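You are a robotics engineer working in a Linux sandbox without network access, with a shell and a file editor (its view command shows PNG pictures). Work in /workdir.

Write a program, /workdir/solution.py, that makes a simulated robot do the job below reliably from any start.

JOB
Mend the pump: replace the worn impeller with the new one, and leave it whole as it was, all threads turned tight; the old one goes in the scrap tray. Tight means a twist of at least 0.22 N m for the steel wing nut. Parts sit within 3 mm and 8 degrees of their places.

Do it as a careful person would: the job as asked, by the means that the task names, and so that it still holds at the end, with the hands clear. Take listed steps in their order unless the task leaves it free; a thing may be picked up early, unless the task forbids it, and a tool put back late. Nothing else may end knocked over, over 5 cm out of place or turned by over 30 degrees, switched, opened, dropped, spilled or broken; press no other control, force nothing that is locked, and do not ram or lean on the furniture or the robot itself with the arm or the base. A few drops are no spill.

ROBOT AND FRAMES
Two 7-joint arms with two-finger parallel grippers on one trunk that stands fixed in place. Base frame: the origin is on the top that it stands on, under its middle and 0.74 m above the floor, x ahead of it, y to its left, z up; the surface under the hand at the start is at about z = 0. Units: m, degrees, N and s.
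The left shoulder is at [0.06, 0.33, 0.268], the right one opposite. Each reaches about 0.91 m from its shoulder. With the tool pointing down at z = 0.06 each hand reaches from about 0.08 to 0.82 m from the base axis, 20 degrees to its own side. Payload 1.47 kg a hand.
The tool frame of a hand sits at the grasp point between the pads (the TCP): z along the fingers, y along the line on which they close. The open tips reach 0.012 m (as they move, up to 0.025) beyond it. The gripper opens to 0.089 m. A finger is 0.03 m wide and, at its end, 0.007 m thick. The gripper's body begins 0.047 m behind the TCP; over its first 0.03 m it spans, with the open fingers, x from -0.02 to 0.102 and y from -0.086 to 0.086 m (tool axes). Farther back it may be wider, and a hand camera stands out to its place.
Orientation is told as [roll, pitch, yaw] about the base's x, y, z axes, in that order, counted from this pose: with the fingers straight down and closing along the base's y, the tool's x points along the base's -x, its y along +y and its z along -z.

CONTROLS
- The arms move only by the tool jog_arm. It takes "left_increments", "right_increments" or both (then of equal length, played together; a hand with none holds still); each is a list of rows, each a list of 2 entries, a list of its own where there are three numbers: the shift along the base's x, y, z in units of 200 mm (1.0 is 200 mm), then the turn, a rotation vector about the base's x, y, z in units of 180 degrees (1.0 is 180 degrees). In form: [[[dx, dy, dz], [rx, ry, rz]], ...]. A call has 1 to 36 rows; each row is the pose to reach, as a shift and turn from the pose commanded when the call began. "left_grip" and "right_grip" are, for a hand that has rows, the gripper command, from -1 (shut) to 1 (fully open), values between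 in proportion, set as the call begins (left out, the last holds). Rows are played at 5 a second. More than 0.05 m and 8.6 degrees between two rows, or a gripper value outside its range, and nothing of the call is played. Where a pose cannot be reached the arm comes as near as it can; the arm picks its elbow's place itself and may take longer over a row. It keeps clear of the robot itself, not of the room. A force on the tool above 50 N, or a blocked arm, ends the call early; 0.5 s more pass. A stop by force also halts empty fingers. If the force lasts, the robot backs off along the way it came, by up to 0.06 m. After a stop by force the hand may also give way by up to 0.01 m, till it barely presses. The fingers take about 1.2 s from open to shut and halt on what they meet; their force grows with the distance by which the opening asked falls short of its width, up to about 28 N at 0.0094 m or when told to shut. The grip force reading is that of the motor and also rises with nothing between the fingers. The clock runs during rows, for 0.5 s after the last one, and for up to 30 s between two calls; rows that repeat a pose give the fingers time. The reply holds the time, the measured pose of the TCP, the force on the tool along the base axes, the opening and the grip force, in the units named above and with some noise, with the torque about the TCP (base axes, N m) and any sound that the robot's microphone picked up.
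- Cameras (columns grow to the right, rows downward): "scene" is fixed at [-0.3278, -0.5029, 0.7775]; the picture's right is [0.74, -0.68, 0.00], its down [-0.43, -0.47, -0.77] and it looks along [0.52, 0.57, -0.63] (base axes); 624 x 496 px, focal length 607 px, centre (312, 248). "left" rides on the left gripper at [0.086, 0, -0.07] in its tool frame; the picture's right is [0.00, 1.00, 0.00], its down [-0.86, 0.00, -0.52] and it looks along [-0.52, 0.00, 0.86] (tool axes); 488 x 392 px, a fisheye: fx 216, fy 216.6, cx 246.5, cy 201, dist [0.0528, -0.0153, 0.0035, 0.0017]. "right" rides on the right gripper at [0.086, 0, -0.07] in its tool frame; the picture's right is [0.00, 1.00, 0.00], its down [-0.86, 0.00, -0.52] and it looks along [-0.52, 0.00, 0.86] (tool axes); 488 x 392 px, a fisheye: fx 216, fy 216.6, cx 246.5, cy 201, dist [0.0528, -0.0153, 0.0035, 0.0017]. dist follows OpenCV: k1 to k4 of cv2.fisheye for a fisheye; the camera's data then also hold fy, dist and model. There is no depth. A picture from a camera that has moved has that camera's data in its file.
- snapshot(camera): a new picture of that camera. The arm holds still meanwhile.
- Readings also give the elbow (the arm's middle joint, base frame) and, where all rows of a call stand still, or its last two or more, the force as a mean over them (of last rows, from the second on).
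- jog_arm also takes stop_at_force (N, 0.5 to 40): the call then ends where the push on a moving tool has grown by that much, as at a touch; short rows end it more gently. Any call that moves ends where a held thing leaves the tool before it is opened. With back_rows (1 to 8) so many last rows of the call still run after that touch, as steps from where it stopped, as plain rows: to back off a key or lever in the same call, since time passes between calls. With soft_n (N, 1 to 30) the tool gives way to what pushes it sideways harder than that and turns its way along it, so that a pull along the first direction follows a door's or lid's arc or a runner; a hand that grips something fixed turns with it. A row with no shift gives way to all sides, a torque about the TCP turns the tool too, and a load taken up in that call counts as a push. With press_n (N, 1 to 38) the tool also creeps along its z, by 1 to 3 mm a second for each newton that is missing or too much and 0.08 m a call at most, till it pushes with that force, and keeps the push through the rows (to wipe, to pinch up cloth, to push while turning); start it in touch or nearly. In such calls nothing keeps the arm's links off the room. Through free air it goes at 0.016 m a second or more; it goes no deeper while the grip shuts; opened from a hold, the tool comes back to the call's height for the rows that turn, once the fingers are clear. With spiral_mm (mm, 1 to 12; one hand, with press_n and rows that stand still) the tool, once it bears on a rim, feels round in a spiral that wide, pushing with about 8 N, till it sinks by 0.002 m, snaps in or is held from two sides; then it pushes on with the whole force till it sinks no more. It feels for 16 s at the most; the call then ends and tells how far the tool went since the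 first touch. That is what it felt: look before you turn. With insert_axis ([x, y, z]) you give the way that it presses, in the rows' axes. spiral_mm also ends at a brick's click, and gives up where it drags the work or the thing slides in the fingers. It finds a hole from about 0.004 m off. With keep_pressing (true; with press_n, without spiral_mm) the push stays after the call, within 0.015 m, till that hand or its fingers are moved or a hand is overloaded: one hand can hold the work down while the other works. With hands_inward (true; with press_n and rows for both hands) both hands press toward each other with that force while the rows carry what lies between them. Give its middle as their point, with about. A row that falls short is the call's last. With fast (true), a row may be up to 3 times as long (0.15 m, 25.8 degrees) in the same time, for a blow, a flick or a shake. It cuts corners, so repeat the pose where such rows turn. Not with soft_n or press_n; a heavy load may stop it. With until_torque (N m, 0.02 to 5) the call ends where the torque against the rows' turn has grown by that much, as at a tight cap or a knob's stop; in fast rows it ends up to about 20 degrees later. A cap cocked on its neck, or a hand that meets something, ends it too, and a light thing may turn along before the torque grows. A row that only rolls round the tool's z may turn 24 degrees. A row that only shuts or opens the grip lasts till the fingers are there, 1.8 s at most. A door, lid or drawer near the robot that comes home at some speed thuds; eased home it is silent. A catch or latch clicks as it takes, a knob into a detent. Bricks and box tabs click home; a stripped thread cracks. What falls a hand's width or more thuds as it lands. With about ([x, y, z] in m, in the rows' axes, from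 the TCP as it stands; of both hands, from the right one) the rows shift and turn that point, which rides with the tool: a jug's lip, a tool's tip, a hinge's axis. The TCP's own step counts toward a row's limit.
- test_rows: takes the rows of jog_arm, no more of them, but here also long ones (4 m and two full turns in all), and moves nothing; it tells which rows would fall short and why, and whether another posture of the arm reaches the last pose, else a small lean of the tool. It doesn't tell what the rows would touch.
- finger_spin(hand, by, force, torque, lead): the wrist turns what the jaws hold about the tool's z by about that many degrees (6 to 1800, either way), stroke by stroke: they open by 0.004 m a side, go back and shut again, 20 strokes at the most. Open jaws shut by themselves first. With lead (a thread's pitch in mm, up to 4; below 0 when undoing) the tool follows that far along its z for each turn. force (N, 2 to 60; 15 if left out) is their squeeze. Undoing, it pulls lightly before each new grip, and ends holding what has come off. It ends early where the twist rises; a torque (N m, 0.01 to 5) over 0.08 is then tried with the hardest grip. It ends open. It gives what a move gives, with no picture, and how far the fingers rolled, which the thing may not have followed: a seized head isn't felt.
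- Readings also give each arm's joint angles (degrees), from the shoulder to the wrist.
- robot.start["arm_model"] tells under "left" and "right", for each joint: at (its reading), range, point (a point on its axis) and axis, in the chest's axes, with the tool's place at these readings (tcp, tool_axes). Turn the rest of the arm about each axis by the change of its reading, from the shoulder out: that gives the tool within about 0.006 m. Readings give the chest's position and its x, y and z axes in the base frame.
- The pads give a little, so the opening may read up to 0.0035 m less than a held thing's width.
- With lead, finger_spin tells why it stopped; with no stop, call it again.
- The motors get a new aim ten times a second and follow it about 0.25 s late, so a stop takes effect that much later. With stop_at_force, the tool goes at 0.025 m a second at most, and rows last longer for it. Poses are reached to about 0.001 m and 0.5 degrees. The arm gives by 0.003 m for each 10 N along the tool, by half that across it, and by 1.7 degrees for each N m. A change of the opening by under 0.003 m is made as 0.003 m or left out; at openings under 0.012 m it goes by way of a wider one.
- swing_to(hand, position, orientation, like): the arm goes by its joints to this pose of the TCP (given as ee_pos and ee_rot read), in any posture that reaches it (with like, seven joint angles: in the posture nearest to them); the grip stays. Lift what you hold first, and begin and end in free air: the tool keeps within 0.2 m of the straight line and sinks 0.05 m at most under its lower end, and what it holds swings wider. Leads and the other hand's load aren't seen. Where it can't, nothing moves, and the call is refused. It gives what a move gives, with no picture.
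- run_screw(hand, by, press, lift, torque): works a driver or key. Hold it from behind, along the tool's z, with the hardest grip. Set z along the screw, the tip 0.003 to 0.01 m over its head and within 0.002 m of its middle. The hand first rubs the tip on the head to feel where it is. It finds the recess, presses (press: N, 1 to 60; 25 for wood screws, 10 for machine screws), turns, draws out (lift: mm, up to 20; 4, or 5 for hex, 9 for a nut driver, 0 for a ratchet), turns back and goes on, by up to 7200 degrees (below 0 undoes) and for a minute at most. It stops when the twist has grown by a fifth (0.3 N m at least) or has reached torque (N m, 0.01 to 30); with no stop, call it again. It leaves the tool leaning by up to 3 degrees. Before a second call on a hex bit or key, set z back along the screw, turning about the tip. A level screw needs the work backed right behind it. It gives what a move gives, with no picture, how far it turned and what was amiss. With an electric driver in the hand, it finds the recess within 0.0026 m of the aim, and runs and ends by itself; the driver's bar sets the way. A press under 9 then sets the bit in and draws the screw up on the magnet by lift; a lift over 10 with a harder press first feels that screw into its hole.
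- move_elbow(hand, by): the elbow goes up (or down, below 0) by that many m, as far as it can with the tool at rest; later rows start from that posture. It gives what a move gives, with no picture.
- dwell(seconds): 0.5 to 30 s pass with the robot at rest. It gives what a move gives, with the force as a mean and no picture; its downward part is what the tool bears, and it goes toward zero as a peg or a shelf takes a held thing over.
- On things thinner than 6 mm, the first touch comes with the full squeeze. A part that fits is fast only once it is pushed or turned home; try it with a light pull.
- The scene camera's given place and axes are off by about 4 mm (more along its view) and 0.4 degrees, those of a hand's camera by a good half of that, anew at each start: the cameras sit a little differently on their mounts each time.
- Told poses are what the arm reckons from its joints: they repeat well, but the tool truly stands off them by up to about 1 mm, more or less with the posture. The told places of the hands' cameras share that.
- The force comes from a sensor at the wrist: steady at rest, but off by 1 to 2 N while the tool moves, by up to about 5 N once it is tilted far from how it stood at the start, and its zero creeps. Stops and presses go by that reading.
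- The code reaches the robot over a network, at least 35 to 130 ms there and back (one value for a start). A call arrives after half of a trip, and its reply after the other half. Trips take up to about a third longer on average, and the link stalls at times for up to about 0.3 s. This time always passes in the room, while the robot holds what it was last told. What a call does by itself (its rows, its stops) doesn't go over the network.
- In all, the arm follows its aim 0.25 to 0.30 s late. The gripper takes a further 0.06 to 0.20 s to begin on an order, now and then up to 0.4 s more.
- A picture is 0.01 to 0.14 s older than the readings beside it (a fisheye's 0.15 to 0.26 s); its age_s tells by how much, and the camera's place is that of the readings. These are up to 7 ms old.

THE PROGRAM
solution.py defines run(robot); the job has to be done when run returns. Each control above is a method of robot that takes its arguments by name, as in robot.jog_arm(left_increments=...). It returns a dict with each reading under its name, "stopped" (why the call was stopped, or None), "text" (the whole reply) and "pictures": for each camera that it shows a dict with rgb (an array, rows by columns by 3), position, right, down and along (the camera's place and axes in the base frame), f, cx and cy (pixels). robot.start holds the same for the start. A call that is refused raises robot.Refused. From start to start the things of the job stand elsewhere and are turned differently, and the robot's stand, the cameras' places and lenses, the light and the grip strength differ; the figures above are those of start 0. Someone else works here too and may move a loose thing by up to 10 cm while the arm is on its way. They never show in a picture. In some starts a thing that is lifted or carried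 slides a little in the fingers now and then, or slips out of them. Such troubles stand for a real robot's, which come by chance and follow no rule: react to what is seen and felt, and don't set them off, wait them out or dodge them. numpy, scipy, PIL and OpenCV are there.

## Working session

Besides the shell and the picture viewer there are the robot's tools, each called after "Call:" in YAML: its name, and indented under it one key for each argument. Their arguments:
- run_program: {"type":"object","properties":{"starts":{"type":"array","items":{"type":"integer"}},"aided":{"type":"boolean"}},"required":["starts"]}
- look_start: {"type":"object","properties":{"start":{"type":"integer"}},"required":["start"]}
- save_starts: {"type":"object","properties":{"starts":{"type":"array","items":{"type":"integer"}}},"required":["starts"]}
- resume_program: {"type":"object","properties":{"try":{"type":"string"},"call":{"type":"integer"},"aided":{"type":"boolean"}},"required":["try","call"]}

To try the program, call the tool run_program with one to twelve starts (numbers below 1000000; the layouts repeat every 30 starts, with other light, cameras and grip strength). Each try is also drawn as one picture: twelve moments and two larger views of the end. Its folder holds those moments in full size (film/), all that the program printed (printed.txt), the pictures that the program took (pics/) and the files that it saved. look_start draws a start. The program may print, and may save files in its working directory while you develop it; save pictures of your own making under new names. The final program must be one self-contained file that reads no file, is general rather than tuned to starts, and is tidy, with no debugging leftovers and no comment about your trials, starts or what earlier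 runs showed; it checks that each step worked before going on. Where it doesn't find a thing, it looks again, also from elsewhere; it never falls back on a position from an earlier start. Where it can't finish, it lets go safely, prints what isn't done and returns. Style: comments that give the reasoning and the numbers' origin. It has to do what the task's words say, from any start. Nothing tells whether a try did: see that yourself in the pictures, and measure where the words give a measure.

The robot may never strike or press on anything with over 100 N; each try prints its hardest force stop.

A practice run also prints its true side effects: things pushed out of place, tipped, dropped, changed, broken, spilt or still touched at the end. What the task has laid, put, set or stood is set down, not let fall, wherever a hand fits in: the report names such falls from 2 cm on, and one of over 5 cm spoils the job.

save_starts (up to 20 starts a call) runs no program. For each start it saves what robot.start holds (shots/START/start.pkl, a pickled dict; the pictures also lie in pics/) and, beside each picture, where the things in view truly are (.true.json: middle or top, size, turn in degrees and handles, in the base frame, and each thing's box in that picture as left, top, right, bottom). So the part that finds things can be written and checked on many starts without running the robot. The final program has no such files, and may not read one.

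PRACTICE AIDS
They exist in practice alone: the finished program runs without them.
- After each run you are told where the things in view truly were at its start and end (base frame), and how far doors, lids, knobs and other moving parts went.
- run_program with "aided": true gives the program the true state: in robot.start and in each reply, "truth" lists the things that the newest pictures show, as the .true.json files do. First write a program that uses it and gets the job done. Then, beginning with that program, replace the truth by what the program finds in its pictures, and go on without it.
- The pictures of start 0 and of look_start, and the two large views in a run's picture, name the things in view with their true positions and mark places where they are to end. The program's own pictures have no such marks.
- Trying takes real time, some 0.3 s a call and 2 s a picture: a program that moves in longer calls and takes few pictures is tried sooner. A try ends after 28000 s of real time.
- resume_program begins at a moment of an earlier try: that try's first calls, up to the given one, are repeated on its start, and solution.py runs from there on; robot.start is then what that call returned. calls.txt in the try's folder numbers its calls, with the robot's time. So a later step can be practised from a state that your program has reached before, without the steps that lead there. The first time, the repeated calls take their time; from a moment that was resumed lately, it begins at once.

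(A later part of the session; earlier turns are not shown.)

```bash
cd /workdir && sed -n 1,330p src/e_job.py
```

```text
# ---------------------------------------------------------------------------------------- the job

class Job:
    def __init__(self, robot):
        self.robot, self.arm = robot, Arm(robot)
        self.mount = np.zeros(6)
        self.table = self.tray = self.pump = None
        self.studs = 0.0  # the first stud's bearing from the pump's axis
        grey, yellow = View.is_grey, View.is_yellow
        self.nuts = [Part(f'{nth} wing nut', NUT, grey, STRAINER_TOP, STUD_TOP, 0.0285, 0.0145, 0.042, k)
                     for k, nth in enumerate(('first', 'second', 'third'))]
        self.strainer = Part('strainer', STRAINER, grey, 0.139, 0.151, 0.057, 0.030, 0.05)
        self.ring = Part('wear ring', RING, yellow, 0.148, 0.155, 0.028, 0.0564, 0.072)
        self.housing = Part('housing', HOUSING, grey, 0.100, STUD_TOP, 0.065, 0.0496, 0.066)
        self.cap = Part('impeller cap', CAP, yellow, 0.139, 0.147, 0.0275, 0.0178, 0.032)
        self.worn = Part('worn impeller', IMPELLER, View.is_rusty, 0.112, 0.147, 0.04, 0.0212, 0.036)
        self.new = Part('new impeller', IMPELLER, grey, 0.112, 0.147, 0.04, 0.0212, 0.036, fitted=False)
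        # The gasket is wider than the jaws open, so it is taken by its wall.
        self.gasket = Part('gasket', GASKET, View.is_red, 0.1, STUD_TOP, 0.026, 0.0115, 0.028,
                           aside=0.05, flat=True)
        self.motor = Part('motor', MOTOR, grey, 0.0)
        self.covers = [self.strainer, self.ring, self.housing, self.cap]
        self.stack = self.covers + [self.worn, self.new, self.motor]
        self.todo = []

    # -- what is where

    def top(self):
        return next(part for part in self.stack if part.fitted)

    def home(self, part):
        """The place of the part's foot on the pump."""
        xy = self.pump + STUD_CIRCLE * unit(self.studs + 120 * part.stud) if part.is_nut else self.pump
        return point(xy, part.seat + PITCH * part.turns)

    def neighbours(self, *parts):
        """The other parts that lie about."""
        names = [part.name for part in parts]
        return [part for part in self.nuts + self.stack if not part.fitted and part.name not in names]

    def floor(self, part, xy):
        """The height at which the part would lie loose at these places; NaN where it cannot."""
        z = np.where(length(xy - self.tray) < 0.055, TRAY_FLOOR, 0.0)
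        z = np.where(sample(self.table.tall, xy) > 0, z, np.nan)
        on_pump = STRAINER_TOP if part.is_nut and self.strainer.fitted else np.nan
        z = np.where(length(xy - self.pump) < STRAINER.radius, on_pump, z)
        z = np.where(length(xy - self.pump) < 0.025, np.nan, z)  # the strainer's boss
        for other in self.neighbours(part) + [nut for nut in self.nuts if nut.fitted]:
            z = np.where(length(xy - other.xy) < 0.7 * other.shape.radius, np.nan, z)
        if part is self.housing:
            z = np.where(length(xy - self.strainer.xy) < 0.025, PLATE, z)
            z = z - GASKET_THICKNESS * self.gasket.fitted
        return z

    # -- getting about

    def travel(self, target, yaw, lean):
        """Up, over and down; the last stretch slowly where the hand has little room."""
        arm, options = self.arm, {}
        top = arm.load.held_at if arm.load else FINGER_TIP
        top += self.table.cruise(arm.pos[:2], target[:2]) if self.table else OVER_ALL
        if length(arm.pos[:2] - target[:2]) > 0.02 or abs(yaw - arm.yaw) > 20:
            if arm.pos[2] < top - 0.003:
                arm.back_off(top - arm.pos[2])
            arm.raise_elbow()
            above = backed_off(target, yaw, lean, max(top - target[2], 0))
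            if max(arm.pos[0], above[0]) > OFF_WALL[0] + 0.01:
                arm.move(np.minimum(arm.pos, OFF_WALL))
                arm.move(np.minimum(above, OFF_WALL), yaw, lean)
            if target[2] < top - 0.003:
                arm.move(above, yaw, lean)
                arm.raise_elbow()
        if target[2] < min(arm.pos[2], OVER_PUMP) and self.table.hand_room(target[:2], yaw, lean) < 0:
            options['stop_at_force'] = 6
        arm.move(target, yaw, lean, **options)

    def look(self, target, yaw, lean=0.0):
        self.travel(backed_off(target, yaw, lean, 0), yaw, lean)
        return View(self.arm.picture(), self.mount)

    def look_round(self, near=None):
        """New views for as long as they are asked for: first from over a place, then from afar."""
        poses = [(place, yaw + turn) for turn in (0, 40) for place, yaw in LOOKOUTS]
        if near is not None:
            near = np.minimum(near, OFF_WALL[:2])
            z = self.table.cruise(near, near) + 0.04
            poses = [(point(near, z), easy_yaw(near) + turn) for turn in (0, 70, -70)] + poses
        for place, yaw in poses:
            way = [backed_off(place, yaw, 0, rise) for rise in (0.33 - place[2], 0)]
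            if self.arm.reaches(way, yaw, 0):
                yield self.look(place, yaw)

    def hand_pose(self, part, pose):
        """A yaw and lean that give the hand room to hold the part in this pose; None if out of reach."""
        xy, turn_home = pose[:2], self.turn_home(part, pose[3])
        wanted = (easy_yaw(xy) if part.hand_yaw is None else part.hand_yaw) - turn_home / 2
        if part.is_nut:
            # The wings have to lie between the pads, which bring them into line from 35 degrees off.
            wanted = easy_yaw(xy) + wrap(pose[3] - easy_yaw(xy), 180)
            yaws = [wanted + turn + half for turn in (0, -15, 15, -35, 35) for half in (0, -180, 180)
                    if abs(wanted + half - easy_yaw(xy)) < MOST_TWIST - 15]
        else:
            yaws = [wanted + turn for turn in sorted(range(-140, 141, 20), key=abs)
                    if abs(wanted + turn + turn_home - easy_yaw(self.pump)) < MOST_TWIST]
        options = [(yaw, lean) for lean in (0, 12, 20, 28) for yaw in yaws
                   if lean >= part.lean and abs(yaw - easy_yaw(xy)) < MOST_TWIST]

        wants = {option: self.want_of_room(part, pose, *option) for option in options}
        for yaw, lean in sorted((option for option in wants if wants[option] < np.inf), key=wants.get):
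            target = part.grip(pose[:3], yaw)
            way = [backed_off(target, yaw, lean, rise) for rise in (OVER_PUMP, 0.1)]
            # The 0.015 to spare are for the elbow, which may come there by another way.
            if self.arm.reaches(way + [target - 0.015 * UP], yaw, lean):
                return yaw, lean
        return None

    def want_of_room(self, part, pose, yaw, lean):
        """The sum of what is missing round a hand that holds the part in this pose."""
        tcp = part.grip(pose[:3], yaw)[:2]
        room = self.table.hand_room(tcp, yaw, lean) if pose[2] < STRAINER_TOP else 0.0
        if room < -0.02:  # which is all that the plan of the table has to spare
            return np.inf
        low = tcp + np.outer([-1, 1], (part.opening / 2 + 0.004) * unit(yaw + 90))
        if lean:  # which brings the camera down as low as the parts that lie about
            low = np.r_[low, tcp - np.outer([0.09, 0.115], unit(yaw))]
        gaps = [length(low - other.xy).min() - other.shape.radius for other in self.neighbours(part)]
        if part.hold < 0.03:
            gaps.append(max(sample(self.table.bare, low).min(), 0))
        want = -np.minimum(np.r_[np.subtract(gaps, 0.012), room], 0).sum()
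        if lean and part.shape is not IMPELLER:  # which then has to be taken afresh
            want += 0.015 + lean / 2000
        for xy, its_yaw, its_lean in self.arm.blocked:
            if length(xy - tcp) < 0.06 and abs(wrap(its_yaw - yaw)) < 30 and lean <= its_lean:
                want += 0.04
        return want

    # -- finding things

    def calibrate(self, xy):
        """Find how the camera really sits from five views of the strainer; None if it isn't there.

        As the hand turns about its own axis, a camera that is off sees the strainer wander, and the
        two heights tell a shift of the camera from a tilt.
        """
        views, seen = [], []
        for z, turn in ((0.33, 90), (0.27, 90), (0.27, 0), (0.27, -90), (0.33, -90)):
            view = self.look(point(xy, z), easy_yaw(xy) + turn)
            pose, score = view.centre(STRAINER, np.r_[xy, self.strainer.seat, 0], 0.018, depth=0.014)
            if not view.confirms(self.strainer, pose, score):
                return None
            views.append(view)
            seen.append(view.axes @ (pose[:3] - view.eye))

        def misfit(unknown):
            """In units of the likely error: the mount's as told, 0.3 mm across the line of sight."""
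            errors = [unknown[2:5] / 0.0025, unknown[5:] / 0.004]
            for view, place in zip(views, seen):
                view.aim(unknown[2:])
                error = view.axes @ (point(unknown[:2], self.strainer.seat) - view.eye) - place
                errors.append((error - 0.7 * place * (error @ place) / (place @ place)) / 0.0003)
            return np.concatenate(errors)

        solved = least_squares(misfit, np.r_[xy, self.mount], x_scale=0.001).x
        self.pump, self.mount = solved[:2], solved[2:]
        return views

    def survey(self):
        """Find the pump, the tray and the new impeller, and make a plan of the table."""
        views = [self.look(*lookout) for lookout in LOOKOUTS]

        def find(name, seen_in):
            for view in chain(views[::-1], self.look_round()):
                view.aim(self.mount)
                found = seen_in(view)
                if found is not None:
                    return found
            raise Trouble(f'the {name} is not to be seen')

        def best_place(part, height, least, view):
            found = view.sightings(part, lambda xy: height)
            return found[0][0][:2] if found and found[0][1] > least else None

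        def pump_in(view):
            # The camera's mount isn't known yet, which about halves the score.
            xy = best_place(self.strainer, self.strainer.seat, FOUND / 2, view)
            return None if xy is None else self.calibrate(xy)

        close = find('pump', pump_in)
        for view in views + close:
            view.aim(self.mount)
        self.find_studs(close[2], self.pump)
        for part in self.nuts + self.stack:
            part.xy = self.home(part)[:2]
        self.tray = find('scrap tray', View.tray)
        # The leaflets show impellers too, so more than the usual score is asked for.
        self.new.xy = find(self.new.name, partial(best_place, self.new, 0.0, 1.25 * FOUND))
        self.table = Table(views + close[::2], self.pump, [(self.tray, 0.1), (self.new.xy, 0.055)])

    def find_studs(self, view, xy):
        """Set the pump's place, near xy, and its bearing by its studs or their nuts and a wide rim."""
        edges = []
        for nut in self.nuts:
            centre = STUD_CIRCLE * unit(self.studs + 120 * nut.stud)
            edges.append(placed(NUT.rims, (*centre, self.home(nut)[2], 0))[0] if nut.fitted
                         else stud(centre, xy + centre - view.eye[:2]))
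        edges, step = np.vstack(edges), view.step_at(point(xy, STUD_TOP))
        turns = lattice((*xy, 0, 0), (0, 0, 0, 0.25), (0, 0, 0, 240))
        pose, steps = view.best(edges, turns), np.array([step, step, 0, 0.7])
        widest = self.strainer if self.strainer.fitted else self.motor
        edges = np.r_[edges, placed(widest.shape.rims, (0, 0, widest.seat, 0))[0]]
        pose, _ = view.polish(edges, view.best(edges, lattice(pose, steps, (5, 5, 0, 6))), steps)
        self.pump, self.studs = pose[:2], self.studs + pose[3]

    def sits_on_pump(self, part, yaw=None, lean=0.0):
        """Look for the part in its place on the pump, from up to three sides, and note how it sits."""
        easy = easy_yaw(self.home(part))
        sides = ((easy if yaw is None else yaw, lean, 0.008), (easy + 60, 0, 0.02), (easy - 60, 0, 0.11))
        home = self.home(part)
        self.arm.open(part.opening)
        for yaw, lean, span in sides:
            view = self.look(point(home[:2], 0.26), yaw, lean)
            # The studs hide the holes that tell the yaw of the strainer and the housing.
            fit = view.centre if part in (self.strainer, self.housing) else view.fit
            pose, score = fit(part.shape, np.r_[home, 0], 0.006 if part.is_nut else span)
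            if view.confirms(part, pose, score):
                part.xy, part.foot, part.yaw = pose[:2], pose[2], pose[3]
                if not part.is_nut:
                    self.find_studs(view, part.xy)
                if not self.strainer.fitted and part is not self.strainer:
                    self.gasket.fitted = view.shows_gasket(self.pump)
                if part is self.strainer:
                    part.yaw = self.studs
                elif part is self.housing:
                    thirds = lattice((*pose[:3], self.studs), (0, 0, 0, 120), (0, 0, 0, 1))
                    part.yaw = view.best(OUTLET, thirds)[3]
                if part.home_yaw is None:
                    part.home_yaw = part.yaw - self.studs
                return True
        return False

    def find_on_pump(self, part, yaw=None, lean=0.0):
        if not self.sits_on_pump(part, yaw, lean):
            raise Trouble(f'the {part.name} is not to be seen on the pump')

    def places_to_try(self, part):
        """Where a loose part was last, and then whatever looks like it, there and farther off."""
        last = np.r_[part.xy, self.floor(part, part.xy), part.yaw]
        if np.isfinite(last[2]):
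            yield last
        for view in self.look_round(part.xy):
            for pose, score in view.sightings(part, partial(self.floor, part)):
                # Print on a box or the robot's screws can pass for a small part from afar.
                cluttered = pose[2] == 0 and sample(self.table.bare, pose[:2]) <= 0
                least = FOUND * (1.5 if cluttered and part.shape.radius < 0.02 else 1)
                if score > least and not self.table.hides(pose[:2], view.eye):
                    yield pose
            for pose in view.toppled_nuts() if part.is_nut else ():
                low = self.floor(part, pose[:2]) <= TRAY_FLOOR
                if low and not self.table.hides(pose[:2], view.eye) and self.stand_up(part, pose[:2]):
                    yield np.r_[part.xy, 0, part.yaw]

    def find_loose(self, part):
        """Find a part that lies about, and end just over it with the hand turned to take it."""
        self.arm.open(part.opening)
        for guess in self.places_to_try(part):
            for _ in range(3):
                hand = self.hand_pose(part, guess)
                if not hand:
                    break
                # From this height the whole part shows between the fingers.
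                rise = 0.05 + part.shape.radius
                view = self.look(backed_off(part.grip(guess[:3], hand[0]), *hand, rise), *hand)
                found, score = view.fit(part.shape, guess, 0.02)
                if part.is_nut:
                    score -= 0.2  # what the curved sides of a toppled one add to chance
                if not view.confirms(part, found, score) or np.isnan(self.floor(part, found[:2])):
                    break
                turned = part.shape.period and abs(wrap(found[3] - guess[3], part.shape.period)) > 25
                if length(found[:2] - guess[:2]) < 0.01 and not turned:
                    part.xy, part.foot, part.yaw = found[:2], found[2], found[3]
                    if part.is_nut and not view.is_upright(found):
                        self.tip_over(part)
                        raise Trouble(f'the {part.name} stood on its head')
                    return
                guess = found
        raise Trouble(f'the {part.name} is not to be found')

    def turn_home(self, part, yaw):
        """The least turn that brings a part from this yaw to how it sat on the pump."""
        if part.is_nut or part is self.worn or not part.shape.period:
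            return 0.0
        home_yaw = (self.worn if part is self.new else part).home_yaw
        return wrap(self.studs + home_yaw - yaw, part.shape.period)

    def find_tray(self):
        above = self.look(point(self.tray, 0.28), self.worn.hand_yaw, self.worn.lean)
        for view in chain([above], self.look_round(self.tray)):
            found = view.tray()
            if found is not None:
                self.tray = found
                return
        raise Trouble('the scrap tray is not to be seen')

    def plan_spots(self, parts):
        """Choose where each of these parts is to lie, the largest first, and the hand's yaw for it."""
        def room_for(part):
            return max(part.shape.radius, part.opening / 2 + 0.02)

        taken = [(other.xy, other) for other in self.neighbours(*parts)]
        # From 0.24 to 0.62 out from its shoulder, the arm still gets at a part that is moved by 0.1.
        cells = GRID[::2, ::2].reshape(-1, 2)
        cells = cells[(cells[:, 0] > 0.21) & (abs(length(cells - SHOULDER[:2]) - 0.43) < 0.19)]
        stretch = np.maximum(length(cells - SHOULDER[:2]) - 0.56, 0)
        middle = (easy_yaw(cells) + easy_yaw(self.pump)) / 2
        for part in sorted(parts, key=lambda part: -part.shape.radius):
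            spare = sample(self.table.bare, cells) - room_for(part)
            for xy, other in taken:
                apart = max(room_for(part) + other.shape.radius, room_for(other) + part.shape.radius)
                spare = np.minimum(spare, length(cells - xy) - apart)
            options = []
            for turn in (0, -30, 30, -60, 60):
                margin = np.minimum(spare, self.table.hand_room(cells, middle + turn, 0))
                # A margin of 0.008 comes first, then one of 0.02, then a short way. At 0.26 from
                # the pump the hand can still take a part that someone moves 0.1 toward it.
                cost = (abs(length(cells - self.pump) - 0.26) + 0.0003 * abs(turn) + 2 * stretch
                        - 8 * np.minimum(margin, 0.02) - 100 * np.minimum(margin - 0.008, 0))
                best = cost.argmin()
                options.append((cost[best], margin[best], cells[best], middle[best] + turn))
            _, margin, part.spot, part.hand_yaw = min(options, key=lambda option: option[0])
            if margin < -0.005:
```

```bash
cd /workdir && sed -n '331,$p' src/e_job.py
```

```text
                raise Trouble(f'there is no room to lay the {part.name} down')
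            taken.append((part.spot, part))

    # -- handling parts

    def grasp(self, part, yaw):
        part.lean = self.arm.lean
        arm, target = self.arm, part.grip(point(part.xy, part.foot), yaw)
        # Where the hand has been held up before, it opens only as far as its aim calls for.
        cramped = any(length(xy - target[:2]) < 0.02 for xy, _, _ in arm.blocked)
        arm.open(part.width + 0.007 if cramped else part.opening)
        self.travel(backed_off(target, yaw, arm.lean, 0.045), yaw, arm.lean)
        if arm.feel(target - arm.pos, 5, step=0.005) or length(target - arm.pos) > 0.005:
            raise arm.held_up(f'the {part.name}')
        arm.settle(target, yaw)
        if part.flat:
            arm.feel_to(target[2] - 0.007, 2.5, step=0.0015)
        arm.grip(part)

    def let_go(self, part):
        self.arm.open(part.opening)
        self.arm.back_off(0.045)

    def lift_off(self, part):
        """Draw the held part off its studs or shaft. The cap pops off, which can stop the first pull."""
        z = part.clear + part.held_at + 0.008
        if self.arm.pos[2] < z and all(self.arm.feel_to(z, 20, step=0.005) for _ in range(2)):
            self.let_go(part)
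            raise Trouble(f'the {part.name} sticks')
        part.fitted = False
        if part is self.housing:
            self.gasket.fitted = False

    def pick_up(self, part):
        if not part.fitted:
            self.find_loose(part)
            self.grasp(part, self.arm.yaw + (self.wings_off(part) if part.is_nut else 0))
        elif part.is_nut:
            self.unscrew(part)
            self.lift_off(part)
        else:
            self.find_on_pump(part, part.hand_yaw, part.lean)
            self.grasp(part, self.arm.yaw)
            self.lift_off(part)

    def take_afresh(self, part):
        """A part that was fetched from a tight corner with a lean is laid down and taken upright."""
        self.plan_spots([part])
        hand = self.hand_pose(part, np.r_[part.spot, 0, part.hand_yaw])
        if hand:
            part.hand_yaw = hand[0]
        self.set_down(part, part.spot)
        part.lean = 0.0
        self.pick_up(part)

    def wings_off(self, nut):
        """The turn from the hand to the nut's wings, unless the hand stands off them for room."""
        arm, pose = self.arm, np.r_[nut.xy, nut.foot]
        off = wrap(nut.yaw - arm.yaw, 180)
        now, in_line = (self.want_of_room(nut, pose, arm.yaw + turn, arm.lean) for turn in (0, off))
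        return off * (in_line < now + 0.002)

    def set_down(self, part, xy):
        """Lower the part till it bears, and only then let go."""
        floor = np.nan_to_num(self.floor(part, xy))
        arm, z, before = self.arm, floor + part.held_at, self.arm.yaw
        self.travel(part.grip(point(xy, floor + 0.065), part.hand_yaw), part.hand_yaw, part.lean)
        if arm.feel_to(z + 0.012, 4, step=0.006) and arm.pos[2] > z + 0.016:
            self.table.mark(xy, 0.03)
            part.spot = None
            raise Trouble(f'something lies where the {part.name} was to go')
        arm.feel_to(z - 0.005, 2.5, step=0.002)
        part.foot, part.yaw = floor, part.yaw + arm.yaw - before
        self.let_go(part)

    def sink(self, part, rest):
        """Lower the held part till its foot is at rest; where it bears on a rim, feel for the hole."""
        arm, z = self.arm, rest + part.held_at
        for tries_left in (2, 1, 0):
            arm.feel_to(z - 0.004, 4, step=0.003)
            if arm.pos[2] < z + 0.0025:
                return True
            if tries_left:
                arm.spiral()
        return False

    def click_home(self):
        """Push the cap on, 3 N more at a time. It takes about 11 N; at 21 it slides in the fingers."""
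        arm, idle, depth = self.arm, self.arm.push, 0.0
        while not arm.snapped and arm.push < idle + 17 and depth < 0.01:
            arm.nudge(-0.001)
            depth += 0.001
        arm.nudge(max(depth - 0.001, 0))
        return arm.snapped

    def centre_gasket(self):
        """Push it from between each two studs with shut fingers, so that it drops round the spigot."""
        arm, easy, z = self.arm, easy_yaw(self.pump), self.gasket.seat + FINGER_TIP + 0.001
        arm.open(0.0)
        for way in self.studs + np.array([60, 180, 300]):
            # The studs let it lie up to 0.007 off; the finger, 0.007 thick, ends 0.0008 past its rim.
            start, end = point(self.pump + np.outer([0.072, 0.0622], unit(way)), z)
            self.travel(start + UP * 0.02, easy + wrap(way + 90 - easy, 180), 0.0)
            arm.feel(start - arm.pos, 4, step=0.004)
            arm.feel(end - arm.pos, 3, step=0.002)
            arm.move(start)
        arm.back_off(0.08)

    # -- the wing nuts

    def turn(self, nut, degrees, step=23.0, torque=1.0, **options):
        """Turn the held nut, following its thread; true if it resisted with that torque."""
        arm, before = self.arm, self.arm.yaw
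        resisted = arm.roll(degrees, PITCH * degrees / 360, step, until_torque=torque, **options)
        nut.turns += (arm.yaw - before) / 360
        # Under load the wings lag some 9 degrees behind the pads.
        nut.foot, nut.yaw = self.home(nut)[2], arm.yaw - 9 * np.sign(degrees) * resisted
        return resisted

    def stroke(self, nut, sense, most=360, step=23.0, torque=1.0):
        """Take the nut afresh and turn it as far as the wrist goes with ease; sense 1 undoes it."""
        arm, middle = self.arm, easy_yaw(nut.xy)
        start = middle - 35 * sense
        start += wrap(nut.yaw - start, 180)
        target = point(nut.xy, nut.foot + nut.hold)
        if length(arm.pos - target) > 0.01:
            self.grasp(nut, start)
        else:
            arm.open(nut.opening)
            arm.roll(start - arm.yaw)
            arm.settle(target, within=0.0008)
            arm.grip(nut)
        # Pads that shut askew on the wings twist them already, and the stop counts from there.
        growth = max(torque + sense * arm.twist, 0.03)
        return self.turn(nut, sense * min(most, abs(middle + 90 * sense - start)), step, growth)

    def tip_over(self, nut):
        """Lay a nut that stands on its head on its side, by a push of 0.01 against its body."""
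        arm, start = self.arm, point(nut.xy, nut.foot + FINGER_TIP + 0.01)
        way = (0.01 + (nut.opening - nut.width) / 2) * unit(arm.yaw + 90)
        if not arm.feel(start - arm.pos, 5, step=0.005):
            arm.feel(point(way, 0), 4, step=0.005)

    def place_to_lie_back(self, nut, turn):
        """A free spot and a yaw for standing a nut up; it is brought with the hand turned by turn."""
        table, cells = self.table, GRID[::4, ::4].reshape(-1, 2)
        spare = np.min([sample(table.bare, cells)] + [length(cells - other.xy) - other.shape.radius
                                                      for other in self.neighbours(nut)], 0)
        cells = cells[(spare > 0.04) & (cells[:, 0] > 0.21)]
        # A hand that lay back in line with the forearm would flip the wrist over.
        spots, turns = np.repeat(cells, 6, 0), np.tile([45, -45, 65, -65, 85, -85], len(cells))
        yaws = easy_yaw(spots) + turns
        # Lying back, the hand is 0.3 long, and the near end of its body is only 0.03 over the table.
        rooms = [table.hand_room(spots + back * unit(yaws), yaws, 0) for back in (0, 0.1, 0.2, 0.25)]
        room = np.min(rooms + [table.hand_room(spots, yaws + turn, 0)], 0)
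        low = np.min([sample(table.bare, spots + 0.07 * unit(yaws + side)) for side in (-50, 0, 50)], 0)
        # The arm does it best with both the TCP and the wrist some 0.42 out from the shoulder.
        wrists = spots + WRIST * np.sin(np.radians(-LYING_BACK)) * unit(yaws)
        cost = (sum(abs(length(xy - SHOULDER[:2]) - 0.42) for xy in (spots, wrists))
                + 0.001 * abs(turns) - 10 * np.minimum(room, 0.01) - 5 * np.minimum(low, 0.02))
        for best in sorted(np.flatnonzero(room > -0.01), key=cost.item)[:60]:
            way = point([spots[best]] * 4, [OVER_PUMP, 0.08, 0.08, 0.02])
            if self.arm.reaches(way, yaws[best], [0, 0, LYING_BACK, LYING_BACK]):
                return spots[best], yaws[best]
        raise Trouble('the hand has no room to stand a nut up')

    def stand_up(self, nut, near):
        """Set a nut that has fallen on its side back on its foot; false if none lies there.

        It is carried to a free spot, and taken again there by its wing tips, with its foot 0.007 out
        of the fingers. Then the hand lies back and sets it down on the edge of its foot.
        """
        arm, easy = self.arm, easy_yaw(near)
        view = self.look(point(near + CAMERA_OFFSET * unit(easy), 0.31), easy)
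        pose = next((pose for pose in view.toppled_nuts() if length(pose[:2] - near) < 0.02), None)
        if pose is None:
            return False
        by_tips = replace(nut, hold=0.026, width=0.034, opening=0.048, flat=True, lean=0.0)
        by_ends = replace(by_tips, width=0.02, opening=0.034)
        grips = [(lying, easy + wrap(pose[3] + turn - easy), turn)
                 for lying, turn in ((by_tips, 0), (by_tips, 180), (by_ends, 90), (by_ends, 270))]
        wants = [self.want_of_room(lying, pose, yaw, 0) + (abs(yaw - easy) > MOST_TWIST)
                 for lying, yaw, _ in grips]
        if min(wants) >= 1:
            return False
        lying, first_yaw, turn = grips[np.argmin(wants)]
        spot, yaw = self.place_to_lie_back(nut, turn)
        lying.xy, lying.foot, lying.spot = pose[:2], self.floor(nut, pose[:2]), spot
        lying.hand_yaw = easy_yaw(spot) + wrap(yaw + turn - easy_yaw(spot))
        self.grasp(lying, first_yaw)
        self.set_down(lying, spot)
        nut.xy = by_tips.xy = spot - 0.012 * unit(yaw)
        by_tips.foot, by_tips.spot = 0.0, spot
        self.grasp(by_tips, yaw)
        arm.back_off(0.05)
        arm.move(arm.pos, yaw, LYING_BACK, stop_at_force=8)
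        arm.feel_to(0.04, 4, step=0.005)
        arm.feel_to(0.025, 2.5, step=0.002)
        self.let_go(by_tips)
        arm.move(arm.pos, yaw, 0.0)
        nut.yaw = yaw + 90
        return True

    def is_fast(self):
        """Try the held nut with a light pull."""
        z = self.arm.pos[2]
        fast = self.arm.feel(UP * 0.003, 3, step=0.0015)
        if fast:
            self.arm.nudge(z - self.arm.pos[2])
        return fast

    def unscrew(self, nut):
        self.find_on_pump(nut)
        while nut.turns < THREAD_TURNS + 3:
            if self.stroke(nut, 1):
                raise Trouble(f'the {nut.name} will not turn')
            if nut.turns > THREAD_TURNS - 1.5 and not self.is_fast():
                nut.turns = THREAD_TURNS
                return
        raise Trouble(f'the {nut.name} does not come off')

    def screw_on(self, nut):
        """Start the thread with a light push, and run the nut down to a turn above its seat."""
        arm, wound_back = self.arm, self.arm.yaw
        for second_try in (False, True):
            nut.turns = THREAD_TURNS
            arm.feel_to(self.home(nut)[2] + nut.hold - 0.004, 4, step=0.003)
            if second_try:
                arm.spiral()
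            # A free nut takes next to no torque; 0.15 N m means that it is cocked.
            cocked = self.turn(nut, -220, torque=0.15, press_n=4)
            arm.nudge(0.002)  # takes the push off again
            if not cocked and self.is_fast():
                nut.fitted = True
                while nut.turns > 1.05 and not self.stroke(nut, -1, 360 * (nut.turns - 1), torque=0.15):
                    pass
                return True
            self.turn(nut, wound_back - arm.yaw)
        return False

    # -- the steps

    def lay_aside(self, part):
        self.plan_spots([other for other in self.nuts + self.covers if other.fitted or other is part])
        self.pick_up(part)
        self.set_down(part, part.spot)
        self.find_loose(part)

    def is_scrapped(self, part):
        self.find_tray()
        self.find_loose(part)
        return length(part.xy - self.tray) < 0.035

    def pick_up_for(self, part, xy):
        """Take the part in a way in which it can be set down at this place."""
        hand = self.hand_pose(part, np.r_[xy, np.nan_to_num(self.floor(part, xy)), 0])
        if not hand:
            raise Trouble(f'the place for the {part.name} is out of reach')
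        part.hand_yaw, part.lean = hand
        self.pick_up(part)

    def scrap(self, part):
        if not part.fitted and self.is_scrapped(part):
            return
        self.pick_up_for(part, self.tray)
        self.find_tray()
        self.set_down(part, self.tray)
        if not self.is_scrapped(part):
            raise Trouble(f'the {part.name} does not lie in the tray')

    def put_on(self, part):
        arm, loose = self.arm, not part.fitted
        if loose and part is self.housing and self.gasket.fitted:
            self.centre_gasket()
        self.pick_up(part)
        if part.lean and part.shape is not IMPELLER:
            self.take_afresh(part)
        if loose:
            part.spot, part.hand_yaw = part.xy, arm.yaw
        xy, turn = self.home(part)[:2], self.turn_home(part, part.yaw)
        yaw, rest = arm.yaw + turn, part.seat
        if part.is_nut:
            # The wrist is wound back, so that the first stroke is a long one.
            yaw = easy_yaw(xy) + 110
        elif part is self.gasket:
            # The fingers go down between two studs, till the inner one meets the spigot.
            yaw, rest = easy_yaw(xy) + wrap(self.studs - 30 - easy_yaw(xy), 120), SPIGOT_TOP
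        above = part.grip(point(xy, part.clear + 0.008), yaw)
        self.travel(above, yaw, part.lean)
        arm.settle(above, yaw)
        part.yaw += turn
        arm.snapped = False
        if part.is_nut:
            seated = self.screw_on(part)
        else:
            seated = self.sink(part, rest) and (part is not self.cap or self.click_home())
        if not seated:
            raise Trouble(f'the {part.name} does not go on')
        part.fitted = True
        self.let_go(part)
        if part is self.gasket:
            self.centre_gasket()
        self.find_on_pump(part)
        if abs(self.turn_home(part, part.yaw)) > 8:
            raise Trouble(f'the {part.name} sits turned')

    def stack_on_strainer(self, part):
        self.find_loose(self.strainer)
        self.pick_up_for(part, self.strainer.xy)
        self.set_down(part, self.strainer.xy)
        self.find_loose(part)

    def see_to_gasket(self, _):
        """If it has dropped from under the housing, the pump is opened once more to lay it in.

        It most likely lies in the housing's spot, and the table has no room for a second one.
        """
        gasket, housing = self.gasket, self.housing
        if not gasket.fitted:
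            gasket.xy = housing.spot
            self.find_loose(gasket)
            self.table.mark(gasket.xy, GASKET.radius)
            self.todo[1:1] = [('take off the housing', self.stack_on_strainer, housing),
                              *self.taking_off([self.cap, self.new]),
                              *self.putting_on([gasket, self.new, self.cap, housing])]

    def tighten(self, nut, torque, step):
        """Short rows end the turn gently, as the stop comes 0.25 s late."""
        self.find_on_pump(nut)
        for _ in range(10):
            if self.stroke(nut, -1, 36 * step - 1, step, torque):
                self.let_go(nut)
                return
        raise Trouble(f'the {nut.name} does not get tight')

    def taking_off(self, parts):
        return [(f'take off the {part.name}', self.lay_aside, part) for part in parts]

    def putting_on(self, parts):
        return [(f'put on the {part.name}', self.put_on, part) for part in parts]

    def steps(self):
        """The job as a list of what to do, the step that does it, and the part that it is done to."""
        yield 'find the pump, the tray and the new impeller', lambda _: self.survey(), None
        yield from self.taking_off(self.nuts + self.covers)
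        yield 'put the worn impeller in the tray', self.scrap, self.worn
        yield 'see that the shaft is bare', lambda _: self.find_on_pump(self.motor), None
        yield from self.putting_on([self.new, self.cap, self.housing])
        yield 'have the gasket under the housing', self.see_to_gasket, None
        yield from self.putting_on([self.ring, self.strainer] + self.nuts)
        # In rounds, so that the gasket is drawn down evenly. Each nut eases the others, so the last
        # round is made twice.
        for torque, step in ((0.1, 8), (0.25, 5), (TIGHT, 4), (TIGHT, 4)):
            tighten = partial(self.tighten, torque=torque, step=step)
            for nut in self.nuts:
                yield f'tighten the {nut.name} to {torque} N m', tighten, nut
        yield 'see that the worn impeller is still in the tray', self.scrap, self.worn

    # -- when something goes wrong

    def free_hand(self):
        """Lay down what the hand holds, unless it is fast on the pump, and come clear."""
        arm, part = self.arm, self.arm.load
        if part is None:
            arm.open(arm.opening)
            arm.back_off(max(OVER_PUMP + FINGER_TIP - arm.pos[2], 0))
        elif part.is_nut and self.is_fast():
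            self.let_go(part)
        else:
            if length(part.xy - self.pump) < 0.08:
                self.lift_off(part)
            if part.spot is None:
                self.plan_spots([part])
            self.set_down(part, part.spot)

    def take_stock(self, part):
        """See whether the part is on the pump after all, and where the pump is now."""
        part.fitted = length(part.xy - self.pump) < 0.12 and self.sits_on_pump(part)
        if part.is_nut or not part.fitted:
            self.find_on_pump(self.top())

    def make_room(self, part):
        """A large part may have been moved up to a small one, where the fingers would tip it."""
        for other in (self.strainer, self.housing):
            if part.shape.radius < 0.04 and not other.fitted and length(other.xy - part.xy) < 0.22:
                self.find_loose(other)
                if length(other.xy - part.xy) < other.shape.radius + part.shape.radius + 0.015:
                    self.lay_aside(other)

    def persist(self, step, part):
        """Try a step till it works; true if it did."""
        for attempt in range(TRIES):
            try:
                if attempt:
                    self.free_hand()
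                    if part:
                        self.take_stock(part)
                    if part and not part.fitted:
                        self.make_room(part)
                step(part)
                return True
            except (Trouble, self.robot.Refused) as trouble:
                print(f'Trouble: {trouble}')
        return False

    def withdraw(self):
        """Leave the hand empty and clear; a load that can't be put away is set down where it is."""
        arm, failures = self.arm, (Trouble, self.robot.Refused)
        with suppress(*failures):
            self.free_hand()
        with suppress(*failures):
            if arm.load:
                arm.feel_to(arm.load.held_at - 0.005, 3, step=0.004)
                self.let_go(arm.load)
        with suppress(*failures):
            self.travel(*LOOKOUTS[0], 0.0)

    def clear_left_arm(self):
        """The left hand waits out to its own side, at its height, clear of the right one's work."""
        shift = np.array([0.3, 0.5, 0.38]) - self.robot.start['left_ee_pos']
        steps = int(length(shift) / 0.04) + 1
        rows = [(shift * (i + 1) / steps, np.zeros(3)) for i in range(steps)]
        self.robot.jog_arm(left_increments=increments(rows))

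    def mend(self):
        self.clear_left_arm()
        self.todo = list(self.steps())
        while self.todo and self.persist(*self.todo[0][1:]):
            self.todo.pop(0)
        self.withdraw()
        left = '; '.join(step[0] for step in self.todo)
        print(f'Not done: {left}.' if left else 'The pump is mended.')
```

```bash
cd /workdir && ls runs/046_start66 | head; cat runs/046_start66/printed.txt | head -30; ls runs/046_start66/pics | wc -l; cat dev/up.py; cat dev/pp.py; cat dev/rs.py; cat dev/mkdrop.py; cat dev/build.sh
```

```text
calls.txt
film
film.png
pics
printed.txt
solution.py
Trouble: the worn impeller slipped out of the fingers
Trouble: the wear ring slipped out of the fingers
Trouble: the third wing nut slipped out of the fingers
Trouble: the third wing nut is not to be found
Trouble: the third wing nut is not to be found
Trouble: the third wing nut is not to be found
Trouble: the third wing nut is not to be found
Trouble: the third wing nut is not to be found
Not done: put on the third wing nut; tighten the first wing nut to 0.1 N m; tighten the second wing nut to 0.1 N m; tighten the third wing nut to 0.1 N m; tighten the first wing nut to 0.25 N m; tighten the second wing nut to 0.25 N m; tighten the third wing nut to 0.25 N m; tighten the first wing nut to 0.4 N m; tighten the second wing nut to 0.4 N m; tighten the third wing nut to 0.4 N m; tighten the first wing nut to 0.4 N m; tighten the second wing nut to 0.4 N m; tighten the third wing nut to 0.4 N m; see that the worn impeller is still in the tray.
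400
from L import *
import os,re
src=''.join(open(f'/workdir/src/{n}.py').read()+'\n\n' for n in ('a_head','b_shape','c_view'))
exec(src)
def collect():
    out=[]
    for d in sorted(glob.glob('/workdir/runs/*_start*')):
        run=int(os.path.basename(d)[:3])
        if run<15 or not os.path.exists(d+'/log.pkl'): continue
        L=pickle.load(open(d+'/log.pkl','rb'))
        for i,e in enumerate(L):
            if e['call']!='snapshot' or i<1: continue
            p=L[i-1]
            if 'right_ee_pos' not in p or abs(p['right_ee_pos'][2]-0.097)>0.012: continue
            for t in tr(p,'wing nut'):
                if t['centre'][2]<0.03 and np.hypot(*(np.array(t['centre'][:2])-p['right_ee_pos'][:2]))<0.03:
                    out.append((os.path.basename(d),i,e['pic'],t,p['right_ee_rot']))
    return out
if __name__=='__main__':
    o=collect(); pickle.dump(o,open('nuts.pkl','wb')); print(len(o), np.unique([round(x[3]['tilt']/45)*45 for x in o],return_counts=True))
from L import *
import ov
def get(run,s,i):
    L=load(run,s)
    while 'pic' not in L[i]: i+=1
    return i,L[i]
if __name__=='__main__':
    ims=[]; k=float(sys.argv[1]); cols=int(sys.argv[2])
    for a in sys.argv[3:]:
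        run,s,i=map(int,a.split(':')); i,e=get(run,s,i); im=pic(e)['rgb']
        im=(255*(im/255)**0.75).astype(np.uint8)
        im=cv2.resize(im,None,fx=k,fy=k,interpolation=cv2.INTER_CUBIC); cv2.putText(im,f'{s}:{i} {e["tag"]}',(5,18),0,0.6,(255,255,0),1); ims.append(im)
    ov.sheet(ims,cols)
"""python rs.py run start idx first last [python statements]"""
import sys,pickle,glob,base64,zlib
run,s,idx,first,last=sys.argv[1:6]; extra=sys.argv[6] if len(sys.argv)>6 else 'pass'
S=pickle.load(open(f'/workdir/runs/{int(run):03d}_start{s}/states.pkl','rb')); S=S[max(k for k in S if k<=int(idx))]
src=''.join(open(f).read() for f in sorted(glob.glob('/workdir/src/[a-e]_*.py')))
open('/workdir/dev/prog.py','w').write(src)
src+=open('/workdir/dev/harness.py').read()+open('/workdir/dev/wrap.py').read()
src+=f'''
import base64, zlib
STATE = pickle.loads(zlib.decompress(base64.b64decode({base64.b64encode(zlib.compress(pickle.dumps(S)))!r})))
def experiment(J, L):
    load_state(J, STATE)
    J.todo = list(J.steps()); names = [s[0] for s in J.todo]
    J.todo = J.todo[names.index({first!r}):names.index({last!r}) + 1]
    {extra}
    while J.todo and J.persist(*J.todo[0][1:]): J.todo.pop(0)
    print('left', len(J.todo))
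'''
open('/workdir/solution.py','w').write(src); compile(src,'s','exec'); print('ok',len(src))
"""python mkdrop.py run start idx seed drops : probe that drops the second nut (held at the resume point) again and again"""
import sys,subprocess
run,s,idx,seed,drops=sys.argv[1:6]
subprocess.run(['python','rs.py',run,s,idx,'take off the second wing nut','take off the second wing nut','probe(J,L); J.todo=[]'])
src=open('/workdir/solution.py').read()+f'''
def probe(J, L):
    nut, arm = J.nuts[1], J.arm
    nut.fitted=False; nut.turns=6; nut.xy=arm.pos[:2]
    rng = np.random.default_rng({seed})
    def state():
        ts = [t for t in L.truth if 'wing nut' in t['name'] and 'centre' in t and t['centre'][2] < 0.1]
        return [(t['centre'][:2], t['tilt']) for t in ts]
    J.plan_spots([nut]+J.nuts[2:] + J.covers)
    if abs(arm.width-0.0147)>0.003: J.persist(J.pick_up, nut)
    for k in range({drops}):
        arm.load=None
        while True:
            xy = np.array([rng.uniform(0.25, 0.5), rng.uniform(-0.35, 0.2)]); yaw = easy_yaw(xy) + rng.uniform(45, 75)*rng.choice([-1,1])
            if sample(J.table.bare, xy) > 0.03 and J.table.hand_room(xy + np.outer([0, 0.1, 0.2], unit(yaw)), yaw, 0).min() > 0.0 and arm.reaches(point([xy]*3,[0.2,0.08,0.08]),yaw,[0,0,-50]): break
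        J.travel(point(xy, 0.08), yaw, 0.0)
        try: arm.move(arm.pos, arm.yaw, -4 * rng.integers(11, 13))
        except Trouble: pass
        arm.open(nut.opening); J.robot.dwell(seconds=1.5); nut.xy=xy
        print(k, 'dropped', state())
        J.free_hand()
        ok = J.persist(J.pick_up, nut)
        print(k, 'picked', ok, state())
        if not ok: break
    if ok: J.free_hand()
'''
open('/workdir/solution.py','w').write(src); compile(src,'s','exec')
cd /workdir; cat src/[a-e]_*.py > dev/prog.py
if [ "$1" = final ]; then cat src/[a-f]_*.py > solution.py; else cat src/[a-e]_*.py dev/harness.py dev/wrap.py > solution.py; fi
python -m py_compile solution.py && wc -l solution.py
```

```bash
cd /workdir && cat runs/046_start68/printed.txt | head -30; ls runs/046_start68/pics | tail -40; tail -5 runs/046_start68/calls.txt | cut -c1-300
```

```text
Trouble: the strainer slipped out of the fingers
Trouble: the wear ring is not to be seen on the pump
Trouble: the wear ring is not to be seen on the pump
Trouble: the wear ring is not to be seen on the pump
Trouble: the wear ring is not to be seen on the pump
Trouble: the wear ring is not to be seen on the pump
Not done: take off the strainer; take off the wear ring; take off the housing; take off the impeller cap; put the worn impeller in the tray; see that the shaft is bare; put on the new impeller; put on the impeller cap; put on the housing; have the gasket under the housing; put on the wear ring; put on the strainer; put on the first wing nut; put on the second wing nut; put on the third wing nut; tighten the first wing nut to 0.1 N m; tighten the second wing nut to 0.1 N m; tighten the third wing nut to 0.1 N m; tighten the first wing nut to 0.25 N m; tighten the second wing nut to 0.25 N m; tighten the third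 wing nut to 0.25 N m; tighten the first wing nut to 0.4 N m; tighten the second wing nut to 0.4 N m; tighten the third wing nut to 0.4 N m; tighten the first wing nut to 0.4 N m; tighten the second wing nut to 0.4 N m; tighten the third wing nut to 0.4 N m; see that the worn impeller is still in the tray.
364_right.json
364_right.png
367_right.json
367_right.png
372_right.json
372_right.png
375_right.json
375_right.png
378_right.json
378_right.png
382_right.json
382_right.png
386_right.json
386_right.png
389_right.json
389_right.png
394_right.json
394_right.png
397_right.json
397_right.png
400_right.json
400_right.png
404_right.json
404_right.png
408_right.json
408_right.png
411_right.json
411_right.png
416_right.json
416_right.png
419_right.json
419_right.png
422_right.json
422_right.png
426_right.json
426_right.png
430_right.json
430_right.png
433_right.json
433_right.png
383 603.5 s jog_arm
384 604.6 s dwell
385 604.6 s snapshot
386 607.3 s jog_arm
387 610.4 s jog_arm
```

```bash
cd /workdir && cat dev/harness.py dev/wrap.py; cat dev/L.py | head -60; grep -n snapshot runs/046_start66/calls.txt | tail -150 | awk '{printf "%s ", $1}'; echo; sed -n '700,800p' runs/046_start66/calls.txt | awk '{printf "%s:%s ", $1,$4}'
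```

```text
import pickle, time, traceback
class Logged:
    def __init__(s, robot):
        s._r = robot; s.start = robot.start; s.Refused = robot.Refused; s.log = []; s.tag = ''; s.t0 = time.time()
        s.truth = robot.start.get('truth'); s.time = 0
    def note(s, *a):
        print('%d/%.0fs/%.0f' % (len(s.log), s.time, time.time() - s.t0), *a, flush=True)
    def save(s):
        pickle.dump(s.log, open('log.pkl', 'wb'))
    def __getattr__(s, name):
        def call(**k):
            o = getattr(s._r, name)(**k)
            e = {a: b for a, b in o.items() if a not in ('pictures', 'text') and not a.startswith(('left', 'chest'))}
            e['text'] = [l for l in o['text'].split('\n') if not l.startswith(('left_', 'right_', 'time', 'chest', 'left joints allow', 'right joints allow', 'stops so far'))]
            e['call'] = name; e['tag'] = s.tag
            e['args'] = {a: (b if 'increments' not in a else (len(b), b[-1])) for a, b in k.items()}
            if name == 'snapshot':
                p = dict(o['pictures'][k['camera']]); p['rgb'] = cv2.imencode('.png', p['rgb'])[1]; e['pic'] = p
            if o.get('truth') is not None:
                s.truth = o['truth']; e['truth'] = [t for t in o['truth'] if 'mailer' not in t['name']]
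            s.time = o.get('time', s.time)
            s.log.append(e)
            return o
        return call
def dump_state(J):
    S = {k: getattr(J, k) for k in ('mount', 'tray', 'pump', 'studs')}
    S['parts'] = {p.name: {k: getattr(p, k) for k in ('fitted', 'turns', 'xy', 'foot', 'yaw', 'home_yaw', 'spot', 'hand_yaw', 'lean')} for p in J.nuts + J.stack + [getattr(J, 'gasket', J.motor)]}
    S['table'] = J.table and (J.table.bare.astype(np.float16), J.table.tall.astype(np.float16), J.table.pump)
    S['todo'] = [s[0] for s in getattr(J, 'todo', [])]; S['opening'] = J.arm.opening
    return pickle.loads(pickle.dumps(S))
def load_state(J, S):
    for k in ('mount', 'tray', 'pump', 'studs'): setattr(J, k, S[k])
    for p in J.nuts + J.stack + [J.gasket]:
        for k, v in S['parts'].get(p.name, {}).items(): setattr(p, k, v)
    J.table = Table.__new__(Table); J.table.bare, J.table.tall = (a.astype(float) for a in S['table'][:2]); J.table.pump = S['table'][2]
    J.arm.opening = S['opening']
def run(robot):
    L = Logged(robot); J = Job(L); lines = []; states = {}
    import builtins
    def say(*a):
        lines.append('%d/%.0fs ' % (len(L.log), L.time) + ' '.join(map(str, a)))
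    def pr(*a):
        say(*a); builtins.print(lines[-1][:110], flush=True)
    globals()['print'] = pr
    old = View.confirms
    def confirms(v, part, pose, score):
        ok = old(v, part, pose, score)
        for e in L.log[::-1]:
            if 'pic' in e:
                e.setdefault('fits', []).append((part.name, pose.copy(), float(score), bool(ok))); e['mount'] = J.mount.copy(); break
        say('  see', part.name, np.round(pose, 4).tolist(), round(float(score), 2), ok)
        return ok
    View.confirms = confirms
    oldp = J.persist
    def persist(step, part):
        L.tag = J.todo[0][0] if J.todo else 'test'; say(L.tag, None if J.pump is None else np.round(J.pump, 4).tolist(), round(J.studs, 2))
        states[len(L.log)] = dump_state(J)
        r = oldp(step, part)
        open('steps.txt', 'w').write('\n'.join(lines))
        return r
    J.persist = persist
    try:
        if 'experiment' in globals(): experiment(J, L)
        else: J.mend()
    except Exception:
        pr(traceback.format_exc()[-600:]); builtins.print(traceback.format_exc()[-500:])
    open('steps.txt', 'w').write('\n'.join(lines)); L.save(); pickle.dump(states, open('states.pkl', 'wb'))
import pickle,cv2,numpy as np,glob,sys
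def load(run,s): return pickle.load(open(glob.glob(f'/workdir/runs/{run:03d}_start{s}')[0]+'/log.pkl','rb'))
def pic(e):
    p=dict(e['pic']); p['rgb']=cv2.imdecode(p['rgb'],1); return p
def tr(e,name): return [t for t in e.get('truth') or [] if name in t['name'] and 'centre' in t]
def show(L,a,b,name=None):
    for i in range(a,min(b,len(L))):
        e=L[i]
        if 'right_ee_pos' not in e: print(i,e['call'],e['tag']); continue
        A=e['args']; r=A.get('right_increments'); o={k[:5]:v for k,v in A.items() if 'incr' not in k}
        t=sorted(tr(e,name),key=lambda t:np.hypot(*(np.array(t['centre'][:2])-e['right_ee_pos'][:2])))[:1] if name else []
        print(i,e['time'],(r[0],np.round(np.array(r[1][0])*200,1).tolist(),round(r[1][1][2]*180,1)) if r else e['call'],o or '',e['right_ee_pos'],e['right_ee_rot'][2],'F',e['right_wrist_force'],'w',e['right_grip_width'],[x.split('):')[-1][:28] for x in e['text']] or '',*[(x['centre'][:2],x['foot_top_z'][0],x['yaw'],x['tilt']) for x in t])
if __name__=='__main__':
    a=sys.argv; show(load(int(a[1]),int(a[2])),int(a[3]),int(a[4]),a[5] if len(a)>5 else None)
711:711 714:714 717:717 721:721 726:726 730:730 733:733 737:737 744:744 748:748 752:752 756:756 761:761 766:766 771:771 776:776 794:794 798:798 802:802 807:807 812:812 817:817 822:822 827:827 832:832 837:837 842:842 846:846 850:850 855:855 858:858 861:861 865:865 870:870 875:875 880:880 886:886 895:895 899:899 903:903 910:910 916:916 920:920 924:924 928:928 933:933 938:938 944:944 983:983 987:987 991:991 996:996 1009:1009 1015:1015 1022:1022 1028:1028 1033:1033 1038:1038 1045:1045 1051:1051 1055:1055 1059:1059 1064:1064 1067:1067 1070:1070 1074:1074 1079:1079 1083:1083 1089:1089 1096:1096 1102:1102 1105:1105 1109:1109 1114:1114 1119:1119 1124:1124 1129:1129 1134:1134 1138:1138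 1174:1174 1178:1178 1195:1195 1200:1200 1206:1206 1211:1211 1216:1216 1221:1221 1226:1226 1235:1235 1239:1239 1243:1243 1248:1248 1251:1251 1254:1254 1258:1258 1263:1263 1268:1268 1273:1273 1276:1276 1280:1280 1285:1285 1291:1291 1295:1295 1299:1299 1303:1303 1308:1308 1313:1313 1318:1318 1336:1336 1343:1343 1347:1347 1351:1351 1356:1356 1361:1361 1367:1367 1372:1372 1377:1377 1382:1382 1389:1389 1395:1395 1399:1399 1403:1403 1408:1408 1411:1411 1414:1414 1418:1418 1423:1423 1427:1427 1433:1433 1438:1438 1444:1444 1448:1448 1452:1452 1456:1456 1461:1461 1466:1466 1472:1472 1503:1503 1507:1507 1511:1511 1529:1529 1534:1534 1539:1539 1544:1544 1549:1549 1554:1554 1561:1561 1567:1567 1571:1571 1575:1575 
700:jog_arm 701:jog_arm 702:jog_arm 703:jog_arm 704:jog_arm 705:jog_arm 706:jog_arm 707:jog_arm 708:jog_arm 709:jog_arm 710:dwell 711:snapshot 712:jog_arm 713:dwell 714:snapshot 715:jog_arm 716:dwell 717:snapshot 718:jog_arm 719:jog_arm 720:dwell 721:snapshot 722:jog_arm 723:test_rows 724:jog_arm 725:dwell 726:snapshot 727:test_rows 728:jog_arm 729:dwell 730:snapshot 731:jog_arm 732:dwell 733:snapshot 734:test_rows 735:jog_arm 736:dwell 737:snapshot 738:test_rows 739:jog_arm 740:move_elbow 741:jog_arm 742:jog_arm 743:dwell 744:snapshot 745:jog_arm 746:jog_arm 747:dwell 748:snapshot 749:test_rows 750:jog_arm 751:dwell 752:snapshot 753:test_rows 754:jog_arm 755:dwell 756:snapshot 757:test_rows 758:jog_arm 759:jog_arm 760:dwell 761:snapshot 762:test_rows 763:jog_arm 764:jog_arm 765:dwell 766:snapshot 767:test_rows 768:jog_arm 769:jog_arm 770:dwell 771:snapshot 772:test_rows 773:test_rows 774:jog_arm 775:dwell 776:snapshot 777:test_rows 778:test_rows 779:test_rows 780:test_rows 781:test_rows 782:test_rows 783:test_rows 784:test_rows 785:test_rows 786:test_rows 787:test_rows 788:test_rows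 789:test_rows 790:jog_arm 791:jog_arm 792:jog_arm 793:dwell 794:snapshot 795:jog_arm 796:jog_arm 797:dwell 798:snapshot 799:test_rows 800:jog_arm 
```

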